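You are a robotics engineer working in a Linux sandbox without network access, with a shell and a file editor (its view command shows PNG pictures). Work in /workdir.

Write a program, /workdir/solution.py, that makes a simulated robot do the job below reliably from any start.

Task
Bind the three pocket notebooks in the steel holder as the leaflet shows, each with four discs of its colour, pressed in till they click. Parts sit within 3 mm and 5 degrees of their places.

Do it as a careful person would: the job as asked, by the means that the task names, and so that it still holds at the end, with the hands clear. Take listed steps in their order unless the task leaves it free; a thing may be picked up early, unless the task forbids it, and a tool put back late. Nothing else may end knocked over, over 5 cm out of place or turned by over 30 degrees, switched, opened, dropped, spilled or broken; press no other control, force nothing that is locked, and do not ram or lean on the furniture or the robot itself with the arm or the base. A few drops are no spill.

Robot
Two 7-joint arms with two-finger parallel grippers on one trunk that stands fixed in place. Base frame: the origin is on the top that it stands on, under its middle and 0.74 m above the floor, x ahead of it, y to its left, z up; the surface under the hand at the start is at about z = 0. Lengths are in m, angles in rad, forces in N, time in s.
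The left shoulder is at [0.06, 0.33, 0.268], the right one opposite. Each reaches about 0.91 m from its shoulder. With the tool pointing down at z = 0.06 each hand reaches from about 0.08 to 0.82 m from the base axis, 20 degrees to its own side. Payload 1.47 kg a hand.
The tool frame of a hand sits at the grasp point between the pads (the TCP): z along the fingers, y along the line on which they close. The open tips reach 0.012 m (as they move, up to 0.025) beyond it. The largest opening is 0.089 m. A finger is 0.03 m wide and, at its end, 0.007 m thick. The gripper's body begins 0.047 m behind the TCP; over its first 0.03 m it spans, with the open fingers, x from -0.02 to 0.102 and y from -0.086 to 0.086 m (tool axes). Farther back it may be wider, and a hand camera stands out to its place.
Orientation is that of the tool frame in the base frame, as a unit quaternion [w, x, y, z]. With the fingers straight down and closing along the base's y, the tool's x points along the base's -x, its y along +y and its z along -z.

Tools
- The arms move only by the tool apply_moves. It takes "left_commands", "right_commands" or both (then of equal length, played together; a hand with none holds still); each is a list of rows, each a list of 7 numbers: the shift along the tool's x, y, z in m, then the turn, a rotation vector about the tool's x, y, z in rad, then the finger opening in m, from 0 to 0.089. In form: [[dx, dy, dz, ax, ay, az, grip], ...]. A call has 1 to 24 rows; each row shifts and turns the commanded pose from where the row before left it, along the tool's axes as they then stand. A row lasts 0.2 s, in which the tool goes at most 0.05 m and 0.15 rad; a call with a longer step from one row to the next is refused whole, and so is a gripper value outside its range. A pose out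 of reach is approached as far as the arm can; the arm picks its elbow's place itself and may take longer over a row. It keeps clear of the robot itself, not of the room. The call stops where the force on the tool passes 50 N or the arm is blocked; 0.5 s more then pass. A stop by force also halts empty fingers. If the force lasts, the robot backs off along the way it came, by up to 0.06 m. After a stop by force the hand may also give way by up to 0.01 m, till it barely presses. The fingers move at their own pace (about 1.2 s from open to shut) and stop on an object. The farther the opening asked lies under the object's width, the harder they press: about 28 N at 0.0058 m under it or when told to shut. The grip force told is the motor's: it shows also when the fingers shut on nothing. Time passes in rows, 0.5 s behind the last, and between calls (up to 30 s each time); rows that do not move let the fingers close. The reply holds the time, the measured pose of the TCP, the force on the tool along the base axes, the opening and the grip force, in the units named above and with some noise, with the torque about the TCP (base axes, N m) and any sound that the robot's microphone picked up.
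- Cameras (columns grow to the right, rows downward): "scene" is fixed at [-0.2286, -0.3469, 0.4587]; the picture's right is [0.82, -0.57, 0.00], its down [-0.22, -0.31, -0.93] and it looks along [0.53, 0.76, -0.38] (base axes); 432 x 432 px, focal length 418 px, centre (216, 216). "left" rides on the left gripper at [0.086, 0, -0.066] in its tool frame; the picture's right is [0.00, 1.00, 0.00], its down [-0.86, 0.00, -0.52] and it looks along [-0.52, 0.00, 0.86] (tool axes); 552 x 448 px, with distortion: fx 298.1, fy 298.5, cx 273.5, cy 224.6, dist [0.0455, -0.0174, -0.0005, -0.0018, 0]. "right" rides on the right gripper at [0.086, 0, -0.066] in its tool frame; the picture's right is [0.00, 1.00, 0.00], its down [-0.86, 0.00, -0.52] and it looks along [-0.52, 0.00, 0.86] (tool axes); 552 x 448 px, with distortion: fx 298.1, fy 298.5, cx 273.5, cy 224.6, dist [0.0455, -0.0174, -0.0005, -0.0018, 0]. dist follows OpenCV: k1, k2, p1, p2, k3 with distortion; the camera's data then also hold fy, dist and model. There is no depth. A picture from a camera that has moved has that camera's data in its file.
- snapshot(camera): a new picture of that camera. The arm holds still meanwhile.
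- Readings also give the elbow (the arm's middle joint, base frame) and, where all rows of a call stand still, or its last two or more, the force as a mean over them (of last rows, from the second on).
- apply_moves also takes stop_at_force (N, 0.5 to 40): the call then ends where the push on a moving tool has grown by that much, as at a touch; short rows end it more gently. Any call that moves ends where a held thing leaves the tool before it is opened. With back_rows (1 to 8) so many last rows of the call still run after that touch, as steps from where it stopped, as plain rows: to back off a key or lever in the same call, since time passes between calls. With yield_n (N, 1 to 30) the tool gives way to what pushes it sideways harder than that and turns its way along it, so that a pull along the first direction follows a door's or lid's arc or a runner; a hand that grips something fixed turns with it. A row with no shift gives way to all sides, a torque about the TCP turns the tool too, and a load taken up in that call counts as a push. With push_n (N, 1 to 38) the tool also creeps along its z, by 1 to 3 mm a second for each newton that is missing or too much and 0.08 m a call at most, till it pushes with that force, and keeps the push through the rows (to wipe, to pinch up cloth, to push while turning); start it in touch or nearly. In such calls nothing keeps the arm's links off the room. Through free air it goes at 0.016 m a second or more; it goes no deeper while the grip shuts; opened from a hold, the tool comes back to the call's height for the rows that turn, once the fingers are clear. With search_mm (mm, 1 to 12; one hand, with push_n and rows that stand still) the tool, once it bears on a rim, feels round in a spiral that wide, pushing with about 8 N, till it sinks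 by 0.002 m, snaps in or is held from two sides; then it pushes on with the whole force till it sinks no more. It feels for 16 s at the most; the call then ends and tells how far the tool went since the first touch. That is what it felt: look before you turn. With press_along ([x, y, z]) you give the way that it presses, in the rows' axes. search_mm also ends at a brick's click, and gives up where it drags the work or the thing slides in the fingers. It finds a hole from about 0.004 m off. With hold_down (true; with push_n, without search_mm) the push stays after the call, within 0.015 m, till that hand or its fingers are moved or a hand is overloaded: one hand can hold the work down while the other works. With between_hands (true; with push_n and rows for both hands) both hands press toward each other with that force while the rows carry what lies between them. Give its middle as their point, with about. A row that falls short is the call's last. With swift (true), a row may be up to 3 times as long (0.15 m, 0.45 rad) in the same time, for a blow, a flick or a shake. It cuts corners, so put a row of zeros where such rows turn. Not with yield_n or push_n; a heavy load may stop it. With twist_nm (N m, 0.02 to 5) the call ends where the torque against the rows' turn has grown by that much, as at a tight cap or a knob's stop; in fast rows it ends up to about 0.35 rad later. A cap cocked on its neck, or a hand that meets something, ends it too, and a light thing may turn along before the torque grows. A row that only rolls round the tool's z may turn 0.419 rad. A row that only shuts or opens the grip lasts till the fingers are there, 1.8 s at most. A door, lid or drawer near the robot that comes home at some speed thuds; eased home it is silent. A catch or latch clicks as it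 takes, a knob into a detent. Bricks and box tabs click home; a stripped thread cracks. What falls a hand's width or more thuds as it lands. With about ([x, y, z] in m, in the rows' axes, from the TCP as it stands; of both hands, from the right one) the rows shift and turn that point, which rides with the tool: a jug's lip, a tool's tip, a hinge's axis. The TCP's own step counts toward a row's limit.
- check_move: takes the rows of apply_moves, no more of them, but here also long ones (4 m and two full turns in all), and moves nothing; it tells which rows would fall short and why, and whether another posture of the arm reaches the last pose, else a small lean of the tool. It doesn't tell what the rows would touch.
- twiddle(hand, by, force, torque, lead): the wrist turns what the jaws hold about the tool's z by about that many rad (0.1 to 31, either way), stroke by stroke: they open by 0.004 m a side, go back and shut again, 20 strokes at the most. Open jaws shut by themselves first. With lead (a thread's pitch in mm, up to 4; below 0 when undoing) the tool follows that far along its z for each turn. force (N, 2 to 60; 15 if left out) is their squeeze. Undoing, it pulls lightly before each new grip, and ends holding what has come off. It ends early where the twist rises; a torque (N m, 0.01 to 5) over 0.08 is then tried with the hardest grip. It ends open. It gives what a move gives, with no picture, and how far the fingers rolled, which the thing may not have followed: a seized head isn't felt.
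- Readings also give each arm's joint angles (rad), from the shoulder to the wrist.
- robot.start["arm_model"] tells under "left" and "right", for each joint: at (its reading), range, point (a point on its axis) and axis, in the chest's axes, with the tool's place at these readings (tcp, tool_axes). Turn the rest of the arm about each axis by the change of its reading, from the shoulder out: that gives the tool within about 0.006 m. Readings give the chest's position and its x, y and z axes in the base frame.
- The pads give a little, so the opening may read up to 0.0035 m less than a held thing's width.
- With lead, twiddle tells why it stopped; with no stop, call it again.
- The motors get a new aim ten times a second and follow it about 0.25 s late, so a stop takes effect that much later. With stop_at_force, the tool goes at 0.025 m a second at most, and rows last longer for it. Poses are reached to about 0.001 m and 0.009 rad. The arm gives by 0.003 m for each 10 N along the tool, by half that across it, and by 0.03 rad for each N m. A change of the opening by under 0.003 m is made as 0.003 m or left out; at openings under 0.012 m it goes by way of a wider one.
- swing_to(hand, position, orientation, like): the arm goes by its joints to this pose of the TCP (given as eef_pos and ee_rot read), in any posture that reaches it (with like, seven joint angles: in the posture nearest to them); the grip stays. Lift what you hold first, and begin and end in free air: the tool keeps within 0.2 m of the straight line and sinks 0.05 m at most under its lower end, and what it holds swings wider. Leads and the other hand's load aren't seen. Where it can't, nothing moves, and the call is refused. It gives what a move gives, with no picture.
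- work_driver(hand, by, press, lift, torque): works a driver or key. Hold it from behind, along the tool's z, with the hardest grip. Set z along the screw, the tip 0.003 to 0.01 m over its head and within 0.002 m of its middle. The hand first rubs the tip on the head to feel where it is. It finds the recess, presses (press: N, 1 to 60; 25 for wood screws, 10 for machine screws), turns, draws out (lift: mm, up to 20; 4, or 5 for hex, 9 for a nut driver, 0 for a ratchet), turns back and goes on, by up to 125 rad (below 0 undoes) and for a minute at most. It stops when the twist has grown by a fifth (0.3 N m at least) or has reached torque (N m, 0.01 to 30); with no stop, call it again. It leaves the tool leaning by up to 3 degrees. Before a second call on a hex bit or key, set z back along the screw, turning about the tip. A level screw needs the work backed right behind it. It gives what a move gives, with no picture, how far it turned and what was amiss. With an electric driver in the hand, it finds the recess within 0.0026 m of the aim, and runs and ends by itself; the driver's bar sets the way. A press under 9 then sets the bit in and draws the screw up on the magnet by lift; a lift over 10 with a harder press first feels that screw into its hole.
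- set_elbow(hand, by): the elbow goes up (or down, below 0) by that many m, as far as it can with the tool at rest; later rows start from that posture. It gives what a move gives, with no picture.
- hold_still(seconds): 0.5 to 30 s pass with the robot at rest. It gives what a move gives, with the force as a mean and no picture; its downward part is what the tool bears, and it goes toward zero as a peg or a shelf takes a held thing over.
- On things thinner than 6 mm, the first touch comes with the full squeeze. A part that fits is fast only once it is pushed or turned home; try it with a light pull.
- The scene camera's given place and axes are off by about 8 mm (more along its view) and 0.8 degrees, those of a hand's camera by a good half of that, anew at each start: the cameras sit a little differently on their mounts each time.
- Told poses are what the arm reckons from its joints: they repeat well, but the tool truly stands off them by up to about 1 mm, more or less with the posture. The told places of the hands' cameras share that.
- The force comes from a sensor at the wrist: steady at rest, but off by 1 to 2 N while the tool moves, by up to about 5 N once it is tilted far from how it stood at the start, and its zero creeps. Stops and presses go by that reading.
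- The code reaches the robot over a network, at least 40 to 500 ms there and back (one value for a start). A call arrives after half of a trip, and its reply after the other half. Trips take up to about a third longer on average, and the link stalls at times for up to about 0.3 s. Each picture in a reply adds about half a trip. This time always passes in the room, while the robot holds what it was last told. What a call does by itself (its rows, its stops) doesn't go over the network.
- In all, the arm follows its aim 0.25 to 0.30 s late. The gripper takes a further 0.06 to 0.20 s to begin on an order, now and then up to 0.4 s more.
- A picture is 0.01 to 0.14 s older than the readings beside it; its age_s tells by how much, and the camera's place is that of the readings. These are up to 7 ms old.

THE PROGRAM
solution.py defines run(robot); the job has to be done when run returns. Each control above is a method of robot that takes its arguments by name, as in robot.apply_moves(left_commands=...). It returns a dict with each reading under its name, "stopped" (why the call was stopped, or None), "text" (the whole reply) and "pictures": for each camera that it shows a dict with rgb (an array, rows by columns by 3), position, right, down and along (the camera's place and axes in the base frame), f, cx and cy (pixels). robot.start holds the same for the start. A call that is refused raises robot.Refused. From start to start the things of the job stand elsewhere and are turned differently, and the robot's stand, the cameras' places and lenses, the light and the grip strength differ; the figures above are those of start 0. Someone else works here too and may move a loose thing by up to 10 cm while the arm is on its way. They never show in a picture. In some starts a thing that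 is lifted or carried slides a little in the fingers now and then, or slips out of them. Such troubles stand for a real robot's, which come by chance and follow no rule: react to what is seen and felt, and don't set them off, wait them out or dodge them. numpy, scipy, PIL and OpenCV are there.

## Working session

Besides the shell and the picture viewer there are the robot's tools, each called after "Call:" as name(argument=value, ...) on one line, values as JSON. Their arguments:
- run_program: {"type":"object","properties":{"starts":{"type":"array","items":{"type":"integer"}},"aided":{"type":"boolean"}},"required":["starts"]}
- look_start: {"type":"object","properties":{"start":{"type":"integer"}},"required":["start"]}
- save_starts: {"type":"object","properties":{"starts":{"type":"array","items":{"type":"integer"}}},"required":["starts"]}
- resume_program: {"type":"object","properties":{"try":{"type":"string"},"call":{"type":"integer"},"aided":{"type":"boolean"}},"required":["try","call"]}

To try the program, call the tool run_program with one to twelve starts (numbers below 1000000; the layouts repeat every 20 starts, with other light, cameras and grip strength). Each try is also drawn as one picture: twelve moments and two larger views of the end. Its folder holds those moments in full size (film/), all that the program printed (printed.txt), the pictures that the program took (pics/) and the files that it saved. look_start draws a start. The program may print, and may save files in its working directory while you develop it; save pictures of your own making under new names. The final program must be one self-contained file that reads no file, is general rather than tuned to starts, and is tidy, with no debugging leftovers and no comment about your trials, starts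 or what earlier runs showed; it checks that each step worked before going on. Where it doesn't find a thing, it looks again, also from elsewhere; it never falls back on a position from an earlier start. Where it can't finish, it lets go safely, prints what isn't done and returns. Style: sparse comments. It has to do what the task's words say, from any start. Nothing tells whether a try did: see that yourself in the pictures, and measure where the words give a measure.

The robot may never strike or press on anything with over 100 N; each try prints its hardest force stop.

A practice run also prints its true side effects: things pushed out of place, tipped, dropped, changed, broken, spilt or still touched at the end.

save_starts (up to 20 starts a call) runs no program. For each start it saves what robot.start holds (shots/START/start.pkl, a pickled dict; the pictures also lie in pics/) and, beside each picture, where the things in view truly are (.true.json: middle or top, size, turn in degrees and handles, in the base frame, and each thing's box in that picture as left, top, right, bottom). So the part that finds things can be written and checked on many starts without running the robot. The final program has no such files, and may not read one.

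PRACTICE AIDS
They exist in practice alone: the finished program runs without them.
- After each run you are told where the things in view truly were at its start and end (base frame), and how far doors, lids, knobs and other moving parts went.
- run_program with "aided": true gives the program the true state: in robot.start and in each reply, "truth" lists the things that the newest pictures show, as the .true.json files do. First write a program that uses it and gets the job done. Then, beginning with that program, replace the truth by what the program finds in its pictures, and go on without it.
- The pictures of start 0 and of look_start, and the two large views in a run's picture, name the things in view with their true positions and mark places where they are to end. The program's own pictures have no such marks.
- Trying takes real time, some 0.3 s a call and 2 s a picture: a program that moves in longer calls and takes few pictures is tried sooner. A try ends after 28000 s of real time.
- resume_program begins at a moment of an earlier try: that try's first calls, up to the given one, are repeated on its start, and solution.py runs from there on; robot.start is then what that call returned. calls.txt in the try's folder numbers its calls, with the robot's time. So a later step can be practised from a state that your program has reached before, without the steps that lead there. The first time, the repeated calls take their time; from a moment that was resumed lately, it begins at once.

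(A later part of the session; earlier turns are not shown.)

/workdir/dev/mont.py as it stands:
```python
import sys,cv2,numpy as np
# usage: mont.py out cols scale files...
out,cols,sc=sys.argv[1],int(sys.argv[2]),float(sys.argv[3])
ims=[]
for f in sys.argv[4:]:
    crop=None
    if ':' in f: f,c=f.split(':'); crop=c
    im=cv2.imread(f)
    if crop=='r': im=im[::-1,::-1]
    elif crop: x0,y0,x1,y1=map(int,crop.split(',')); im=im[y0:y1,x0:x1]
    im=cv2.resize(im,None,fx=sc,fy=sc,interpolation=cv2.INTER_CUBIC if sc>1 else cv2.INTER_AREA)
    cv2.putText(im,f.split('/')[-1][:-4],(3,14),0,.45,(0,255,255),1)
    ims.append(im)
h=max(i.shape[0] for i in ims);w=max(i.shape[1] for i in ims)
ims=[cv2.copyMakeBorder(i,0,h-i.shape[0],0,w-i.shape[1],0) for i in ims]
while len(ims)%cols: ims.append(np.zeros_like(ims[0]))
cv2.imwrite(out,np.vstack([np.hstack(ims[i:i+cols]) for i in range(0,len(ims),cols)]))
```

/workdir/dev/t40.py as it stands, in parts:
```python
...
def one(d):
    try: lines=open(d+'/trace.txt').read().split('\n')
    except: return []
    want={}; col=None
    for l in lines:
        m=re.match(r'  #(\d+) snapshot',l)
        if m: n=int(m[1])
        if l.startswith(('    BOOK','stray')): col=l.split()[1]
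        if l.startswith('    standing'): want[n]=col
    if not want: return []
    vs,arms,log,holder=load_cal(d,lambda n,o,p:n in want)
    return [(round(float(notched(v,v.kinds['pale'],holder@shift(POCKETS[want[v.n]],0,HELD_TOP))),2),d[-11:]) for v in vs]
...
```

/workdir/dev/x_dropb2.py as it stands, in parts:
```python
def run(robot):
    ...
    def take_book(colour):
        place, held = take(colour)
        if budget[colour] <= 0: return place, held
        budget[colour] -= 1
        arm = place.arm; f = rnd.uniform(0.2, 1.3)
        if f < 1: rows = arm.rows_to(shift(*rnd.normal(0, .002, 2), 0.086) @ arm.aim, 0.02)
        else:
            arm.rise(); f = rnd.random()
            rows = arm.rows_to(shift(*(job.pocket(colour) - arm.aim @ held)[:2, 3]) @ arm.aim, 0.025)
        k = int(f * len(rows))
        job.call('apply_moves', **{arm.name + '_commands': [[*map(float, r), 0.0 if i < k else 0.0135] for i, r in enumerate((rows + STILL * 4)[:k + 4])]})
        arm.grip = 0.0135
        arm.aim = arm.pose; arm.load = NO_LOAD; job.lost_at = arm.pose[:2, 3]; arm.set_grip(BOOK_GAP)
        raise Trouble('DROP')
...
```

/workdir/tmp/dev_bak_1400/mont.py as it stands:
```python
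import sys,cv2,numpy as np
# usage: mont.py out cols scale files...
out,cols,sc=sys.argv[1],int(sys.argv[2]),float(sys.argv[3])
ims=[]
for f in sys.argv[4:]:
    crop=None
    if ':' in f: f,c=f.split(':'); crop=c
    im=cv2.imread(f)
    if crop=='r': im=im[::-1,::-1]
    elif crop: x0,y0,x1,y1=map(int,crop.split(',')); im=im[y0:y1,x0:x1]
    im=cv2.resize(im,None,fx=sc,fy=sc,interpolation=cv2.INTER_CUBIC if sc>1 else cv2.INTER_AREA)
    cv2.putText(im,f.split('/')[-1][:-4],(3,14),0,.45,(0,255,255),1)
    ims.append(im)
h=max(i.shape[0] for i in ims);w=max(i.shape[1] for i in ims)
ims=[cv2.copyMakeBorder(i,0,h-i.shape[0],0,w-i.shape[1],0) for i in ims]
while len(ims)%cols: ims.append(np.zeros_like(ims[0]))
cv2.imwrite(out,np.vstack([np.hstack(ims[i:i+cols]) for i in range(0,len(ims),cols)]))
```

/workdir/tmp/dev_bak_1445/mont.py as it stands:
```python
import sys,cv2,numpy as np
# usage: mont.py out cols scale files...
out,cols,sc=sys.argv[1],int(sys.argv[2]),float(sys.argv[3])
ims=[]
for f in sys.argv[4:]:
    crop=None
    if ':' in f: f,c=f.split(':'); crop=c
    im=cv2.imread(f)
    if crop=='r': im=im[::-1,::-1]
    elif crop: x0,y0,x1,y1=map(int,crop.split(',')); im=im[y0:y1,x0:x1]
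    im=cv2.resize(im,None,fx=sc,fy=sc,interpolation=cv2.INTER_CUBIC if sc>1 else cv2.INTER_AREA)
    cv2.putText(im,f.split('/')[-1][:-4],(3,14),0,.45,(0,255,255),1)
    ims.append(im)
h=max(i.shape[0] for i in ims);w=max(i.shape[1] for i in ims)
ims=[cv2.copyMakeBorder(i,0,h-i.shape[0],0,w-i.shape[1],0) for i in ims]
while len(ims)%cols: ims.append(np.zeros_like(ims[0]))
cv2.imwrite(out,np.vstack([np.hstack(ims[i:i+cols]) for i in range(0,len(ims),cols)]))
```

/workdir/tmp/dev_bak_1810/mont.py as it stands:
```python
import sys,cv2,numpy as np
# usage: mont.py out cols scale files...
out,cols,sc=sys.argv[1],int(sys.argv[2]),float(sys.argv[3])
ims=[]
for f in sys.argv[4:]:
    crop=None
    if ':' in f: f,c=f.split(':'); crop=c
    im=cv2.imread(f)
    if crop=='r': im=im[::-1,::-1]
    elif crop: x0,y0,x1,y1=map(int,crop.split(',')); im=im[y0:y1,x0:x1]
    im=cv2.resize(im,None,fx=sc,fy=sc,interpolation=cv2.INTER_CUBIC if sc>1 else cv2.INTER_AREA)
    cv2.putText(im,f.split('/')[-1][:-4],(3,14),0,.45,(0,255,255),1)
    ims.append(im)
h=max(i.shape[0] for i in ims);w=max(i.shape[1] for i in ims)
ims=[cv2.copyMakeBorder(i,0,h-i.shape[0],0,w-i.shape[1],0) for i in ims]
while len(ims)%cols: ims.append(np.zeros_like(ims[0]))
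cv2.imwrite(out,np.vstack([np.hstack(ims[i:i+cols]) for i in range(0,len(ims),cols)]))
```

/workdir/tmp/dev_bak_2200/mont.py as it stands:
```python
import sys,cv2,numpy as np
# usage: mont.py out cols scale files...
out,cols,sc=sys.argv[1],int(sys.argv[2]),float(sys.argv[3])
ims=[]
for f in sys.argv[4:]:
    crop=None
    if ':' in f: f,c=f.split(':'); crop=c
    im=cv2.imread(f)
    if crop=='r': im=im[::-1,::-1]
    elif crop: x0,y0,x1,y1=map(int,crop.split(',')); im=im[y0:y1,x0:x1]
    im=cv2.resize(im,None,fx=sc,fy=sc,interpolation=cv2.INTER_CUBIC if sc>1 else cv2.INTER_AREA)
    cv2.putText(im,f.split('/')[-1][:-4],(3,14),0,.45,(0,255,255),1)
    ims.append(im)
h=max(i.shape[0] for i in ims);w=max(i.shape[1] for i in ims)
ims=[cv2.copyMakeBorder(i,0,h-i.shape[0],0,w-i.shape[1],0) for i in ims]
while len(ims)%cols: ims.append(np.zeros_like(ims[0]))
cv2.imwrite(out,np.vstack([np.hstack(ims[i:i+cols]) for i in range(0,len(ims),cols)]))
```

View /workdir/tmp/m.png

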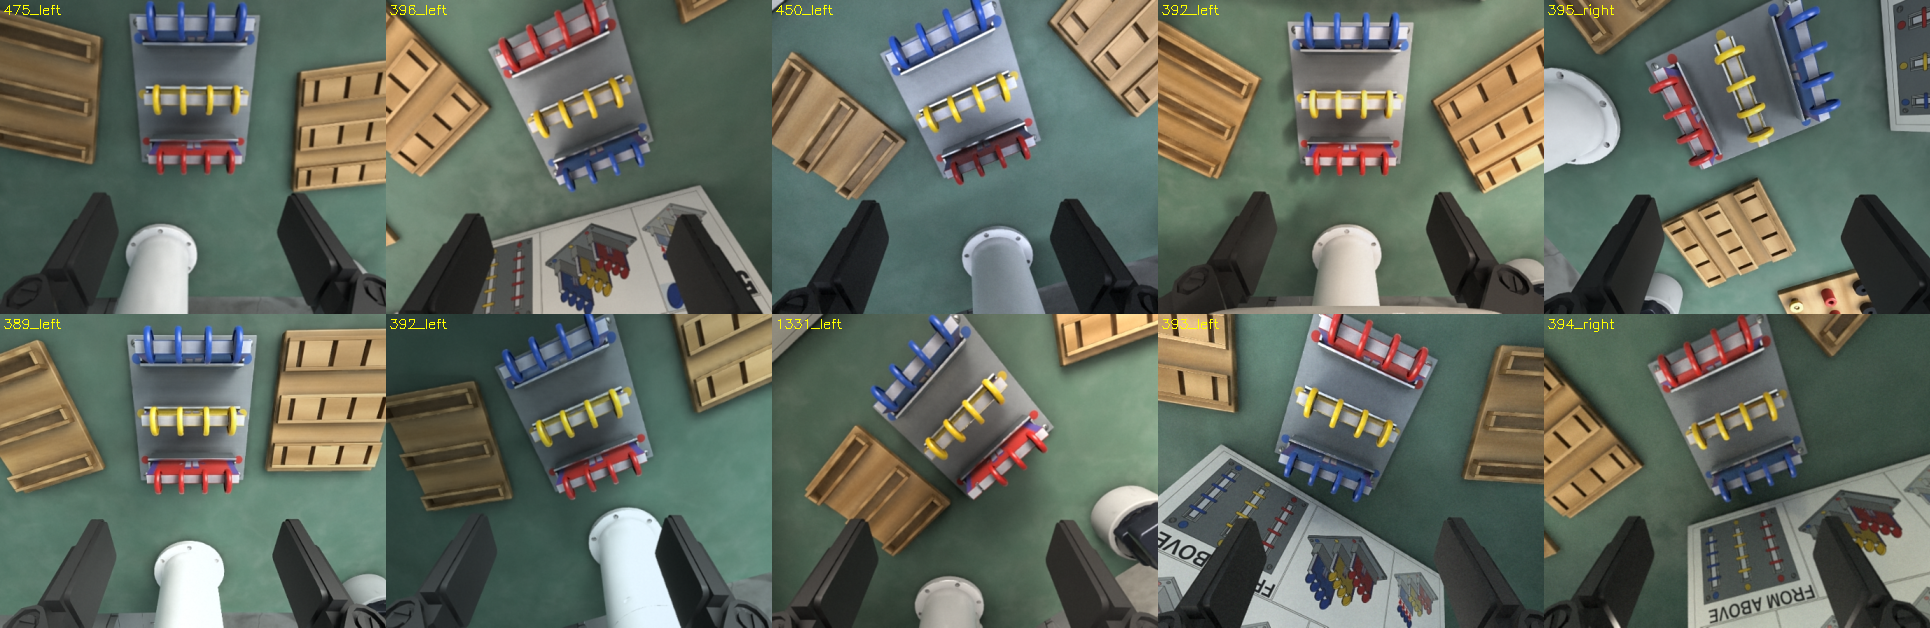

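View /workdir/runs/062_start155/film.png

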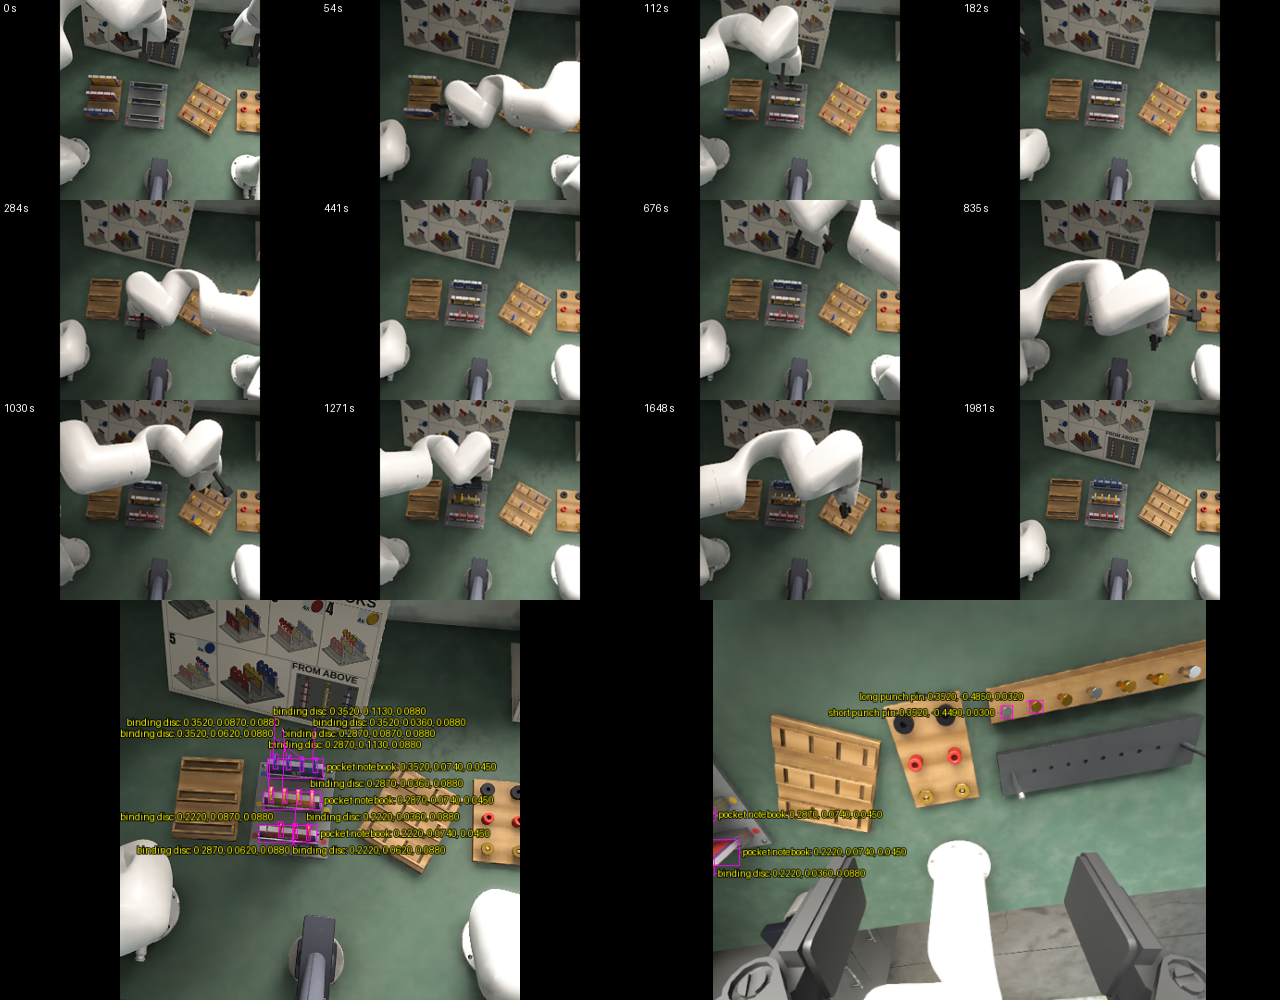

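```bash
cd /workdir; sed -n 74,200p runs/062_start155/calls.txt | paste - - - - | column -t | head -50; ls runs/062_start155/pics/*.png | xargs -n1 basename | sort -n | head -90 | tr '\n' ' '; sed -n 1101,1241p solution.py
```

```text
000_left.png 000_right.png 000_scene.png 001_left.png 002_right.png 005_left.png 009_left.png 011_left.png 014_left.png 019_right.png 022_right.png 028_right.png 038_right.png 047_right.png 053_right.png 063_right.png 082_right.png 087_left.png 090_left.png 096_left.png 106_left.png 114_left.png 121_left.png 133_left.png 135_left.png 141_right.png 148_left.png 154_left.png 164_left.png 166_left.png 173_right.png 178_left.png 183_left.png 193_left.png 203_left.png 210_right.png 220_right.png 229_right.png 233_right.png 238_left.png 241_left.png 244_left.png 253_left.png 276_right.png 286_right.png 292_left.png 297_right.png 299_right.png 302_right.png 304_right.png 307_left.png 309_left.png 311_left.png 313_left.png 321_right.png 325_right.png 330_right.png 334_right.png 336_right.png 338_right.png 343_right.png 345_right.png 347_right.png 349_right.png 353_left.png 355_left.png 357_left.png 359_left.png 362_right.png 364_right.png 366_right.png 368_right.png 371_right.png 373_right.png 375_right.png 377_right.png 381_right.png 383_right.png 385_right.png 389_left.png 391_left.png 393_left.png 395_left.png 401_right.png 406_right.png 411_right.png 415_right.png 417_right.png 419_right.png 422_right.png # ---------------------------------------------------------------- the job

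BOOK_GAP, DISC_GAP, RIM_GAP = 0.028, 0.018, 0.038
BOOK_RISE, DISC_DEPTH, RIM_DEPTH, RIM_ASIDE = 0.11, 0.0255, 0.0205, 0.013
BOOK_TRIES = np.array([(0, 0), (0, 1), (0, -1), (1, 0), (-1, 0), (0, 2), (0, -2), (0, 3), (0, -3),
                       (1, 1), (1, -1), (-1, -1), (-1, 1)]) * (0.0025, 0.0035)


def top_grasps(*kinds):
    """Tool poses in a notebook's frame, each given by its lean and its place along the punched edge."""
    return [frame((0, end * along, -0.014 + 0.005 * abs(lean)), downward(end * np.pi / 2, lean)) @ shift(z=-0.006)
            for end in (1, -1) for lean, along in kinds]


BOOK_GRASPS = top_grasps((0, 0), (.25, .005), (-.25, 0), (.5, .015), (.5, .03), (.75, .03), (.9, .036), (1.05, .038))
CORNER_GRASPS = top_grasps((0, .055), (0, -.055), (.4, .06), (.8, .058))
SIDE_GRASPS = [shift(z=-BOOK_HEIGHT / 2) @ spin(0, quarters * np.pi / 2) @ shift(z=reach) @ grasp
               for quarters, reach in ((1, BOOK_HALF[1]), (2, BOOK_HEIGHT / 2), (3, BOOK_HALF[1]))
               for grasp in top_grasps((0, .02), (0, -.02), (.5, .02), (-.4, -.02))]
EDGE_GRASPS = [spin(2, face) @ frame((0.008, along, -BOOK_HEIGHT / 2), np.c_[-s * Y, s * Z, -X]) @
               spin(1, lean) @ shift(z=-0.012)
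               for face, along, s, lean in itertools.product((0, np.pi), (0.034, -0.034), (1, -1), (0, 0.35, -0.35))]
RIM_GRASPS = [(0, 0), (.03, .01), (-.03, -.01), (.25, .012), (.5, .012), (.75, .012), (-.25, -.0135), (-.5, -.0135)]


def beside(grasp, opening, grasps):
    """Those grasps of a notebook that keep clear of a hand that holds it."""
    return [other for other in grasps if hands_apart(grasp, opening, other, BOOK_GAP) > 0.012]


class Job(Table):
    def work(self):
        for survey in (self.survey_holder, self.survey_discs, self.survey_books):
            self.persist(survey)
        for _ in COLOURS:
            self.persist(self.stand_book, survey=self.survey_books)
        for _ in range(2):
            for place in self.open_slots():
                with suppress(Trouble):
                    self.persist(self.fit_disc, *place, survey=self.survey_discs)
                self.free_hands()
            self.persist(self.inspect)
            if not self.open_slots():
                break

    def open_slots(self):
        return [place for place in itertools.product(COLOURS, range(len(SLOTS))) if place not in self.fitted]

    def persist(self, step, *arguments, survey=None):
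        """Does a step; after a mishap it frees the hands, looks anew and tries again."""
        for self.attempt in range(6 if survey else 2):
            try:
                if self.attempt:
                    self.overviews.clear()
                    self.free_hands()
                    if survey:
                        survey()
                return step(*arguments)
            except (Trouble, self.robot.Refused) as trouble:
                reason = str(trouble)
                print('setback:', reason)
        raise Trouble(reason)

    def shuffled(self, options):
        """The cheapest first, but less strictly so with each new attempt."""
        return sorted(options, key=lambda option: option[0] + (self.attempt - 1) * self.random.random())

    def put_down(self, ways):
        way = self.approach(ways)
        way.arm.line(shift(z=0.03) @ way.pose, 0.004, stop_at_force=3)
        self.push_down(way.arm, way.pose, 2, 0.002)
        way.arm.set_grip(way.opening)

    def free_hands(self):
        """Puts back what a hand still holds, and lifts the hands."""
        for arm in sorted(self.arms, key=lambda arm: len(arm.load)):
            if len(arm.load) and arm.source.posture is not None:
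                self.put_down([arm.source])
            elif len(arm.load):
                self.put_down(self.lay_ways(arm, arm.load[:, 2:].sum(1).max(), arm.source.opening))
            elif arm.grip == 0:
                arm.set_grip(arm.source.opening)
            arm.rise()

    def leave(self):
        with suppress(Trouble, self.robot.Refused):
            self.free_hands()
        for arm in self.arms:
            with suppress(Trouble, self.robot.Refused):
                if len(arm.load):
                    arm.line(shift(z=-arm.lowest(arm.joints)[0]) @ arm.aim, 0.004, stop_at_force=3)
                    arm.set_grip(arm.source.opening)
                arm.rise()
                if not arm.stays:
                    arm.park()

    def hover(self, pick, height):
        """A picture from that height over a grasp."""
        self.prepare(pick.arm)
        pick.arm.set_grip(pick.opening)
        self.approach([pick])
        pick.arm.go(shift(z=height) @ pick.pose, settle=2)
        return pick.arm.look()

    def grasp(self, way, width, step, back_off=0):
        arm = way.arm
        touched = not arm.line(way.pose, step, stop_at_force=4)
        if length((arm.pose - way.pose)[:3, 3]) > 0.01:
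            raise Trouble('something is in the way of the fingers')
        if touched and back_off:
            arm.line(arm.pose @ shift(z=-back_off))
        arm.source = way
        if not -0.003 < arm.set_grip(0) - width < 0.0025:
            raise Trouble('the fingers missed the part')

    def push_down(self, arm, goal, force, step, firm=False):
        """Goes down through the goal till it clicks or pushes with that force; gives the height over the goal.

        A firm push keeps to its line, any other gives way to the side."""
        zero, clicks = np.array(arm.read('force')), self.clicks
        arm.line(shift(z=-0.002) @ goal, step, stop_at_force=3)
        for _ in range(24):
            felt = arm.read('force') - zero
            if not firm and length(felt[:2]) > max(2, 0.6 * felt[2]):
                move = shift(*0.0012 * unit(felt[:2]))
            elif self.clicks > clicks or felt[2] > force or arm.pose[2, 3] < goal[2, 3] - 0.007:
                break
            else:
                move = shift(*firm * (goal - arm.pose)[:2, 3], -0.0022)
            arm.line(move @ arm.aim, 0.0012)
        return arm.pose[2, 3] - goal[2, 3]

    def inspect(self):
        """Looks the bound notebooks over; a disc that is not seen from any side counts as missing."""
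        unseen = set(self.fitted)
        for view in self.circle(self.holder[:3, 3] + HELD_TOP * Z, 0.22):
            unseen = {place for place in unseen if not in_slot(view, self.slot(*place), place[0])}
            if not unseen:
                break
        self.fitted -= unseen
bash: column: command not found
```

```bash
cd /workdir; sed -n 1415,1547p solution.py
```

```text
    # -------- discs

    def disc_ways(self, arm, disc, held=None):
        """Ways to take a standing disc or, given where one lies in the hand, to bring it there."""
        rise = CRUISE + DISC_RADIUS - disc[2, 3]
        return cheapest(self.way(arm, disc @ frame(rotation=downward(yaw, lean)) @ (
            shift(0.013 * lean, 0, -DISC_DEPTH) if held is None else frame(-held)), DISC_GAP, rise)
            for yaw in (0, np.pi) for lean in np.arange(-4, 6) * 0.15)

    def rim_ways(self, arms, disc, grasps):
        """Ways to just above a lying disc, for grasps given by the lean and how far aside of the fingers it lies.

        Between two bars of the tray the fingers have to get down to its floor."""
        x, y, _ = carry(inverse(self.tray), disc[:3, 3])
        if abs(abs(x) - TRAY_PITCH / 2) < 0.006 and abs(y) < TRAY_HALF[1]:
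            disc = self.tray @ shift(x, y, TRAY_TOP + 0.002) @ spin(0, np.pi / 2)
        return cheapest(self.way(arm, disc @ spin(0, -np.pi / 2) @ frame(rotation=downward(yaw, lean)) @
                                 shift(aside, 0, -RIM_DEPTH - 0.005), RIM_GAP, CRUISE - disc[2, 3])
                        for arm in arms for lean, aside in grasps for yaw in np.arange(36) * np.pi / 18)

    def disc_choices(self, discs, slot):
        """Each way to one of these standing discs for an arm that also reaches the slot, the best first."""
        options = []
        for arm in self.arms:
            places = self.disc_ways(arm, slot, DISC_DEPTH * Z)
            for disc in discs if places else ():
                for pick in self.disc_ways(arm, disc):
                    ahead = min(way.cost + 0.1 * length(way.posture - pick.posture) for way in places)
                    options.append((pick.cost + ahead + 0.3 * (not arm.calibrated), disc, pick))
        return cheapest(options)

    def sight_disc(self, pick, disc, colour, least):
        """Goes over a disc and looks; gives the corrected way and the disc's pose."""
        seen, score = find_disc(self.hover(pick, 0.042), disc, colour, 0.008)
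        if score < least:
            self.vacant.append(disc)
            raise Trouble(f'the {colour} disc is not where it was')
        return pick._replace(pose=seen @ inverse(disc) @ pick.pose), seen

    def lift_disc(self, pick, disc, width, step):
        """Gives the disc's middle in the tool's frame."""
        arm = pick.arm
        arm.go(pick.pose @ shift(z=-0.02))
        self.grasp(pick, width, step)
        self.seats = {i: colour for i, colour in self.seats.items() if length((self.seat(i) - disc)[:3, 3]) > 0.015}
        held = carry(inverse(arm.pose), disc[:3, 3]) * [1, 0, 1]
        arm.load = np.array([[*held, DISC_RADIUS]])
        arm.go(shift(z=0.012) @ arm.aim, 0.004)
        return held

    def take_disc(self, colour, slot):
        choices = self.disc_choices([self.seat(i) for i, c in self.seats.items() if c == colour], slot)
        if not choices:
            return self.fetch_disc(colour, slot)
        _, disc, pick = choices[0]
        return pick.arm, self.lift_disc(*self.sight_disc(pick, disc, colour, 0.48), 2 * DISC_HALF, 0.004)

    def fetch_disc(self, colour, slot):
        """Picks up a fallen disc. One that lies is taken by its rim and passed to the other hand."""
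        flat = self.find_stray(colour, -1, DISC_FORM)
        if flat[2, 2] > np.cos(0.16):
            flat = shift(*flat[:2, 3], max(flat[2, 3], DISC_HALF))
        disc = flat @ spin(2, np.arctan2(flat[2, 0], -flat[2, 1])) @ spin(0, np.pi / 2)
        givers = {arm.other: way.cost for arm in self.arms for way in self.disc_ways(arm, slot, DISC_DEPTH * Z)[:1]}
        by_faces = [pick for _, _, pick in self.disc_choices([disc], slot)]
        by_rim = sorted(self.rim_ways(givers, disc, [(0.04, RIM_ASIDE)]), key=lambda way: way.cost + givers[way.arm])
        ways = by_faces or by_rim or self.rim_ways(self.arms, disc, RIM_GRASPS)
        if not ways:
            raise NoWay(f'no hand gets at the fallen {colour} disc')
        pick, disc = self.sight_disc(ways[0], disc, colour, 0.3)
        arm = pick.arm
        if by_faces:
            return arm, self.lift_disc(pick, disc, 2 * DISC_HALF, 0.002)
        empty = arm.weigh()
        self.lift_disc(pick._replace(pose=pick.pose @ shift(z=0.0085)), disc, 2 * DISC_RADIUS, 0.0012)
        if arm.weigh() > empty + 1:
            arm.line(shift(z=-0.01) @ arm.aim, 0.004)
            arm.set_grip(RIM_GAP)
            raise Trouble(f'the fallen {colour} disc is jammed')
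        if by_rim:
            held = frame((-RIM_ASIDE, 0, RIM_DEPTH), np.c_[-Y, Z, -X])
            grasps = [frame(rotation=downward(yaw)) @ shift(z=-DISC_DEPTH - 0.001) for yaw in (0, np.pi)]
            return arm.other, self.hand_over(arm, held, grasps, DISC_GAP, 2 * DISC_HALF)[:3, 3]
        self.put_down(self.lay_ways(arm, RIM_DEPTH + 0.0075, RIM_GAP))
        self.lost_at = arm.pose[:2, 3]
        raise Trouble(f'the fallen {colour} disc had to be moved into the open')

    def press_disc(self, arm, slot, grasp):
        """Presses till it clicks. Stopped on the edge, it tries further along it; in the slot, further across."""
        along, across = [0, 1.5, -1.5, 3, -3, 0.7, -0.7], [0, -3, 3, -6, 6]
        clicks, on_edge = self.clicks, 0.008
        while along and across:
            goal = slot @ shift(0.001 * across[0], 0.001 * along[0]) @ grasp
            arm.go(shift(z=0.02) @ goal)
            height = self.push_down(arm, goal, 17, 0.0012, firm=True)
            if self.clicks > clicks:
                return
            arm.line(shift(z=0.02) @ goal)
            on_edge = max(on_edge, height)
            (along if height > on_edge - 0.004 else across).pop(0)
        raise Trouble('the disc does not click in')

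    def fit_disc(self, colour, number):
        arm, held = self.take_disc(colour, self.slot(colour, number))
        slot = self.slot(colour, number)
        grasp = inverse(slot) @ self.approach(self.disc_ways(arm, slot, held)).pose
        arm.go(shift(z=0.028) @ slot @ grasp, settle=2)
        book, share = refine(arm.look(), self.pocket(colour), BOOK_EDGES, LEVEL / 4, (6, 3, 2))
        if share > 0.35:
            slot = book @ shift(0, SLOTS[number], DISC_SEATED)
        self.press_disc(arm, slot, grasp)
        self.fitted.add((colour, number))
        arm.load = NO_LOAD
        arm.line(shift(z=0.0005) @ arm.pose)
        arm.set_grip(DISC_GAP)
        arm.line(shift(z=0.04) @ arm.aim, settle=2)
        _, score = find_disc(arm.look(), slot, colour, 0.004)
        if score < 0.38:
            self.inspect()
        if (colour, number) not in self.fitted:
            raise Trouble(f'the {colour} disc did not stay in its slot')


def run(robot):
    job = Job(robot)
    try:
        job.work()
    except Trouble as trouble:
        print('stopped:', trouble)
    job.leave()
    undone = [f'{colour} notebook' for colour in COLOURS if colour not in job.standing]
    undone += [f'{colour} disc {number + 1}' for colour, number in job.open_slots()]
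    print('not done: ' + ', '.join(undone) if undone else 'all three notebooks are bound')
```

```bash
cd /workdir; P=runs/062_start155/pics; python3 dev/mont.py tmp/m.png 4 0.8 $P/148_left.png $P/154_left.png $P/164_left.png $P/166_left.png $P/173_right.png $P/178_left.png $P/183_left.png $P/193_left.png $P/203_left.png $P/210_right.png $P/220_right.png $P/229_right.png; python3 dev/mont.py tmp/m2.png 4 0.8 $P/233_right.png $P/238_left.png $P/241_left.png $P/244_left.png $P/253_left.png $P/276_right.png $P/286_right.png $P/292_left.png $P/297_right.png $P/299_right.png $P/302_right.png $P/304_right.png; sed -n 105,250p runs/062_start155/calls.txt | sed 's/apply_moves/mv/; s/snapshot/SNAP/; s/ s / /' | paste -sd';' 
```

```text
105 158.2 swing_to;106 160.0 mv;107 161.6 swing_to;108 163.8 mv;109 163.9 SNAP;110 165.9 swing_to;111 166.1 SNAP;112 169.3 swing_to;113 172.0 swing_to;114 175.3 swing_to;115 177.3 mv;116 177.4 SNAP;117 180.4 swing_to;118 182.0 swing_to;119 183.5 swing_to;120 184.9 swing_to;121 186.5 swing_to;122 186.7 SNAP;123 189.9 mv;124 191.8 swing_to;125 191.9 check_move;126 193.7 mv;127 193.9 SNAP;128 195.0 mv;129 197.0 mv;130 198.7 mv;131 200.3 mv;132 201.9 mv;133 203.4 mv;134 205.3 swing_to;135 207.5 mv;136 207.7 SNAP;137 209.4 swing_to;138 209.6 SNAP;139 212.4 swing_to;140 214.0 swing_to;141 215.6 swing_to;142 218.0 swing_to;143 220.1 swing_to;144 220.2 SNAP;145 222.8 swing_to;146 225.2 swing_to;147 226.9 swing_to;148 227.1 SNAP;149 231.0 mv;150 232.8 swing_to;151 233.0 check_move;152 234.7 mv;153 234.9 SNAP;154 236.0 mv;155 238.0 mv;156 239.8 mv;157 241.1 mv;158 242.8 mv;159 244.6 swing_to;160 244.8 check_move;161 246.2 mv;162 246.4 SNAP;163 247.4 mv;164 252.0 mv;165 253.2 mv;166 254.3 mv;167 255.5 mv;168 256.4 mv;169 258.0 mv;170 259.6 mv;171 259.7 SNAP;172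 262.4 mv;173 265.0 swing_to;174 268.4 swing_to;175 268.6 check_move;176 270.3 mv;177 270.5 SNAP;178 271.7 mv;179 273.6 mv;180 275.4 mv;181 277.0 mv;182 278.8 mv;183 281.2 swing_to;184 281.4 check_move;185 283.6 mv;186 283.8 SNAP;187 284.9 mv;188 289.5 mv;189 290.7 mv;190 291.8 mv;191 293.0 mv;192 293.9 mv;193 295.5 mv;194 297.1 mv;195 297.2 SNAP;196 299.8 swing_to;197 302.0 mv;198 302.1 SNAP;199 306.1 swing_to;200 308.8 swing_to;201 310.7 swing_to;202 313.6 mv;203 313.8 SNAP;204 317.3 swing_to;205 317.4 SNAP;206 321.0 swing_to;207 324.1 swing_to;208 324.3 SNAP;209 327.2 mv;210 328.6 swing_to;211 330.0 swing_to;212 331.4 swing_to;213 332.8 swing_to;214 333.0 check_move;215 334.7 mv;216 334.9 SNAP;217 336.2 hold_still;218 337.4 mv;219 341.3 mv;220 343.1 mv;221 344.6 mv;222 345.8 hold_still;223 348.0 mv;224 352.3 mv;225 355.8 swing_to;226 357.4 swing_to;227 357.6 check_move;228 359.7 mv;229 363.7 mv;230 365.4 mv;231 367.0 mv;232 369.5 mv;233 372.4 swing_to;234 374.6 swing_to;235 374.8 check_move;236 376.1 mv;237 376.3 SNAP;238 377.4 mv;239 382.1 mv;240 383.5 mv;241 384.6 mv;242 385.8 mv;243 387.1 mv;244 388.1 mv;245 389.6 mv;246 391.2 mv;247 391.4 SNAP;248 394.9 swing_to;249 396.6 swing_to;250 398.4 swing_to
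```

View /workdir/tmp/m.png

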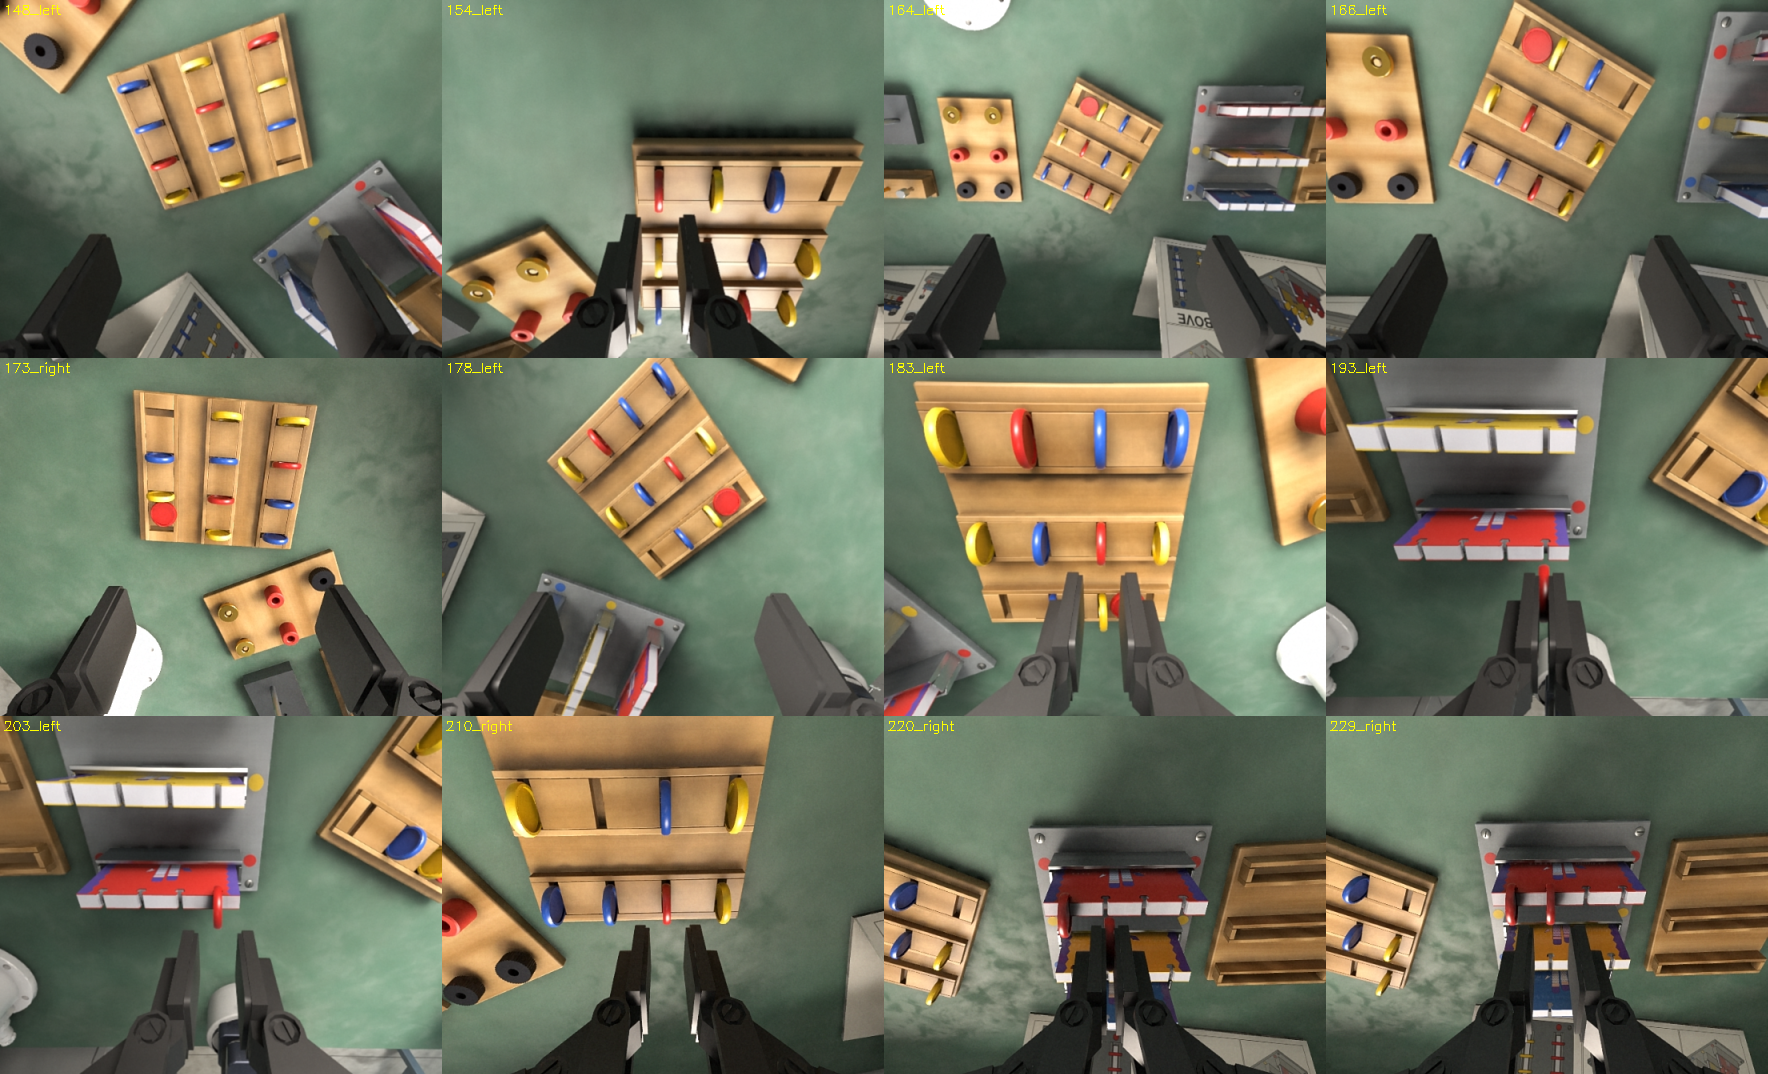

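View /workdir/tmp/m2.png

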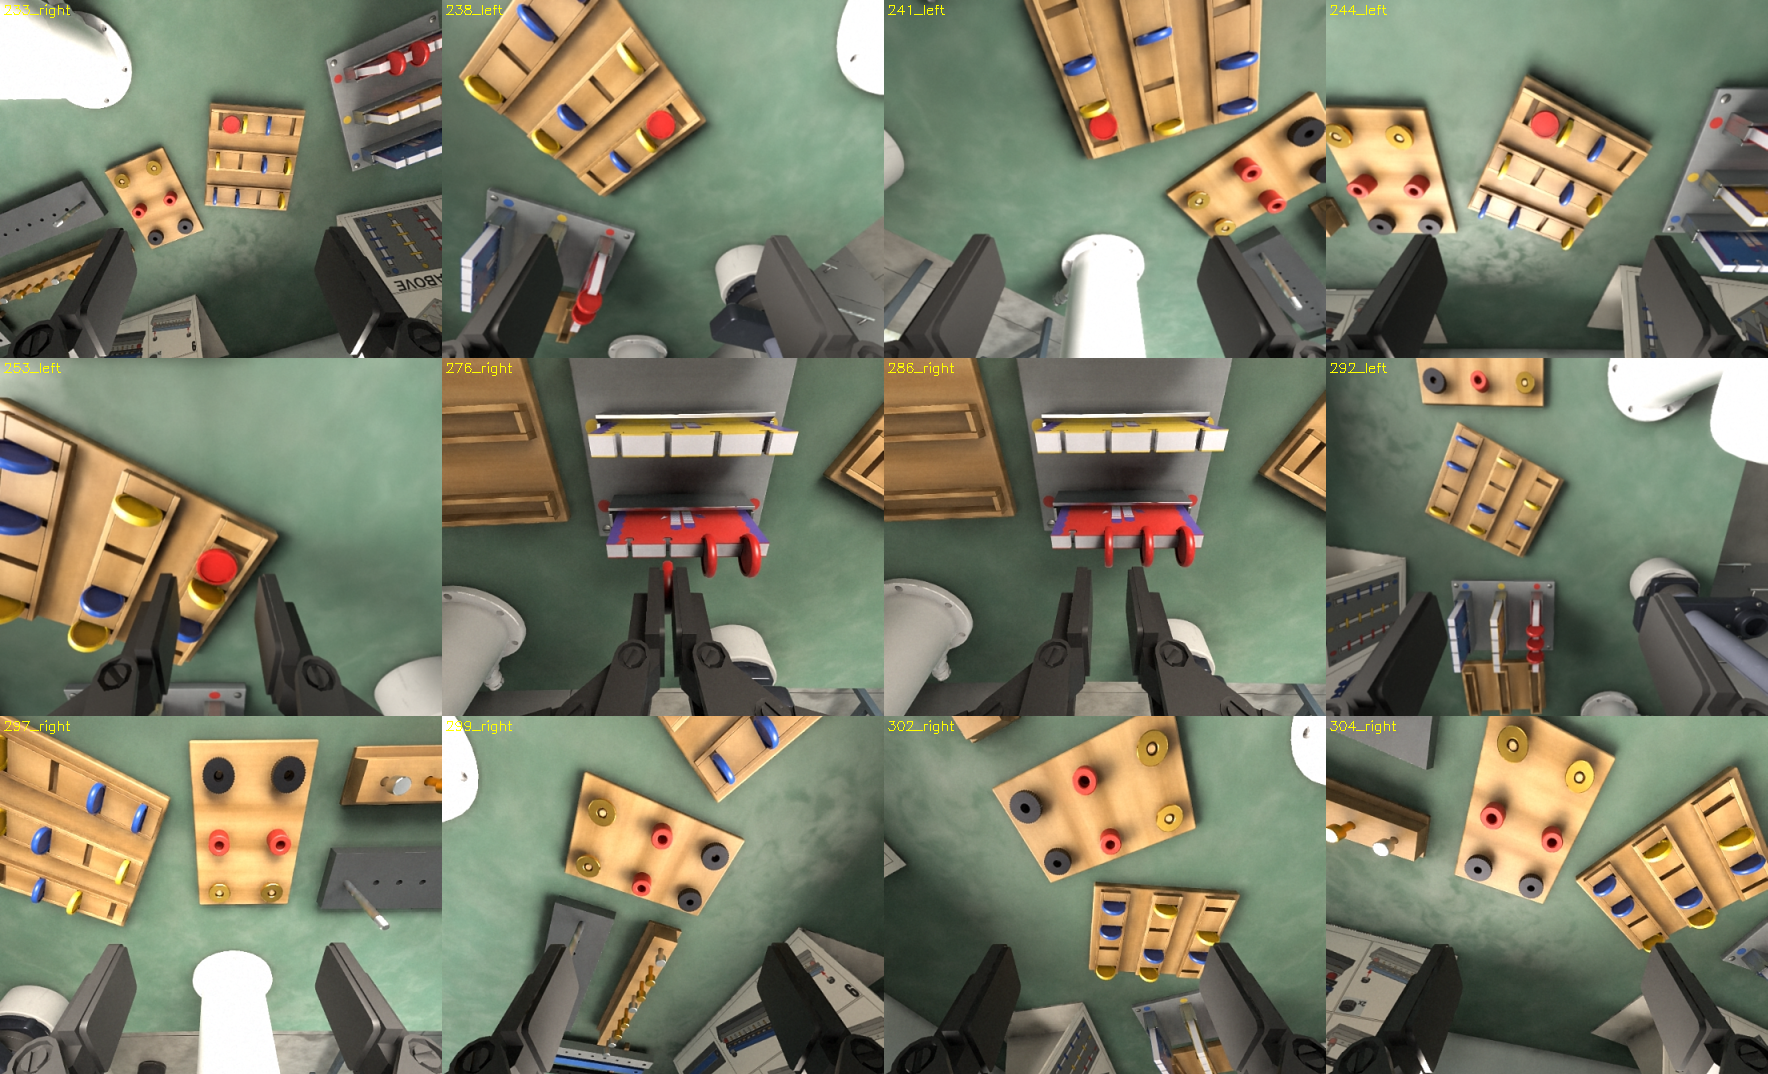

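```bash
cd /workdir; P=runs/062_start155/pics; python3 dev/mont.py tmp/m.png 4 0.85 $P/121_left.png $P/133_left.png $P/135_left.png $P/141_right.png; sed -n 94,112p runs/062_start155/calls.txt | sed 's/apply_moves/mv/; s/snapshot/SNAP/; s/ s / /' | paste -sd';'; grep -h . runs/06[12]_start*/printed.txt | sort | uniq -c; cmp solution.py runs/062_start155/solution.py && cmp solution.py runs/061_start138/solution.py && echo 'solution.py is the tested file'
```

```text
94 144.2 mv;95 145.2 mv;96 147.6 swing_to;97 147.8 check_move;98 149.5 mv;99 149.7 SNAP;100 150.8 mv;101 152.6 mv;102 154.3 mv;103 155.7 mv;104 157.3 mv;105 158.2 swing_to;106 160.0 mv;107 161.6 swing_to;108 163.8 mv;109 163.9 SNAP;110 165.9 swing_to;111 166.1 SNAP;112 169.3 swing_to
     19 all three notebooks are bound
      1 not done: red disc 4
     12 setback: a red part is not found
      7 setback: the left hand lost its part
      1 setback: the right hand lost its part
      1 setback: the yellow disc is not where it was
solution.py is the tested file
```

View /workdir/tmp/m.png

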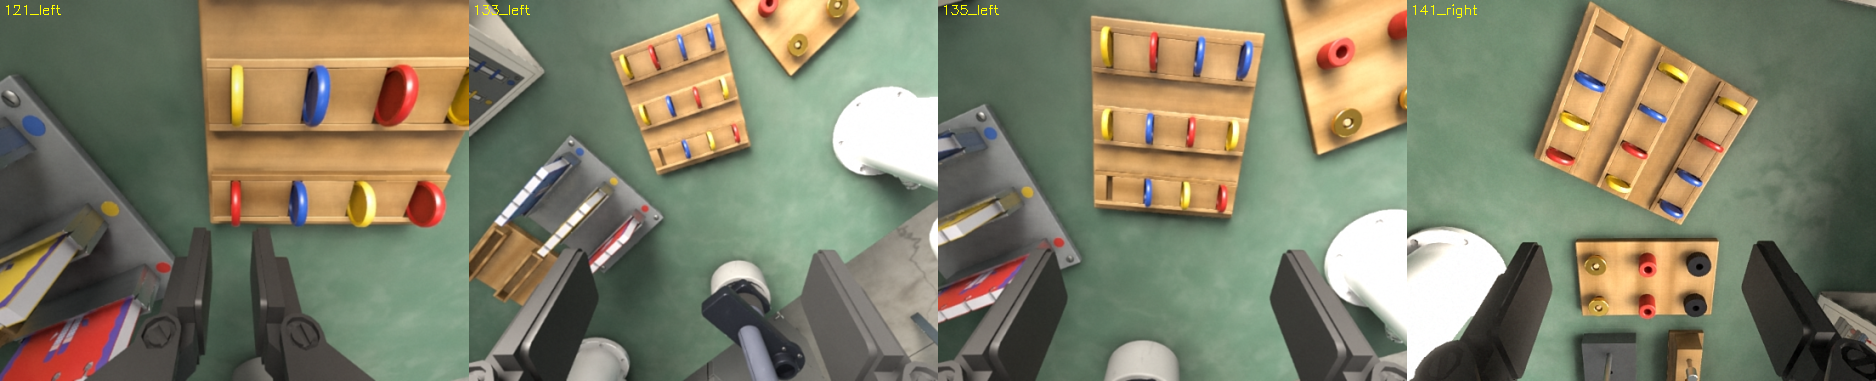

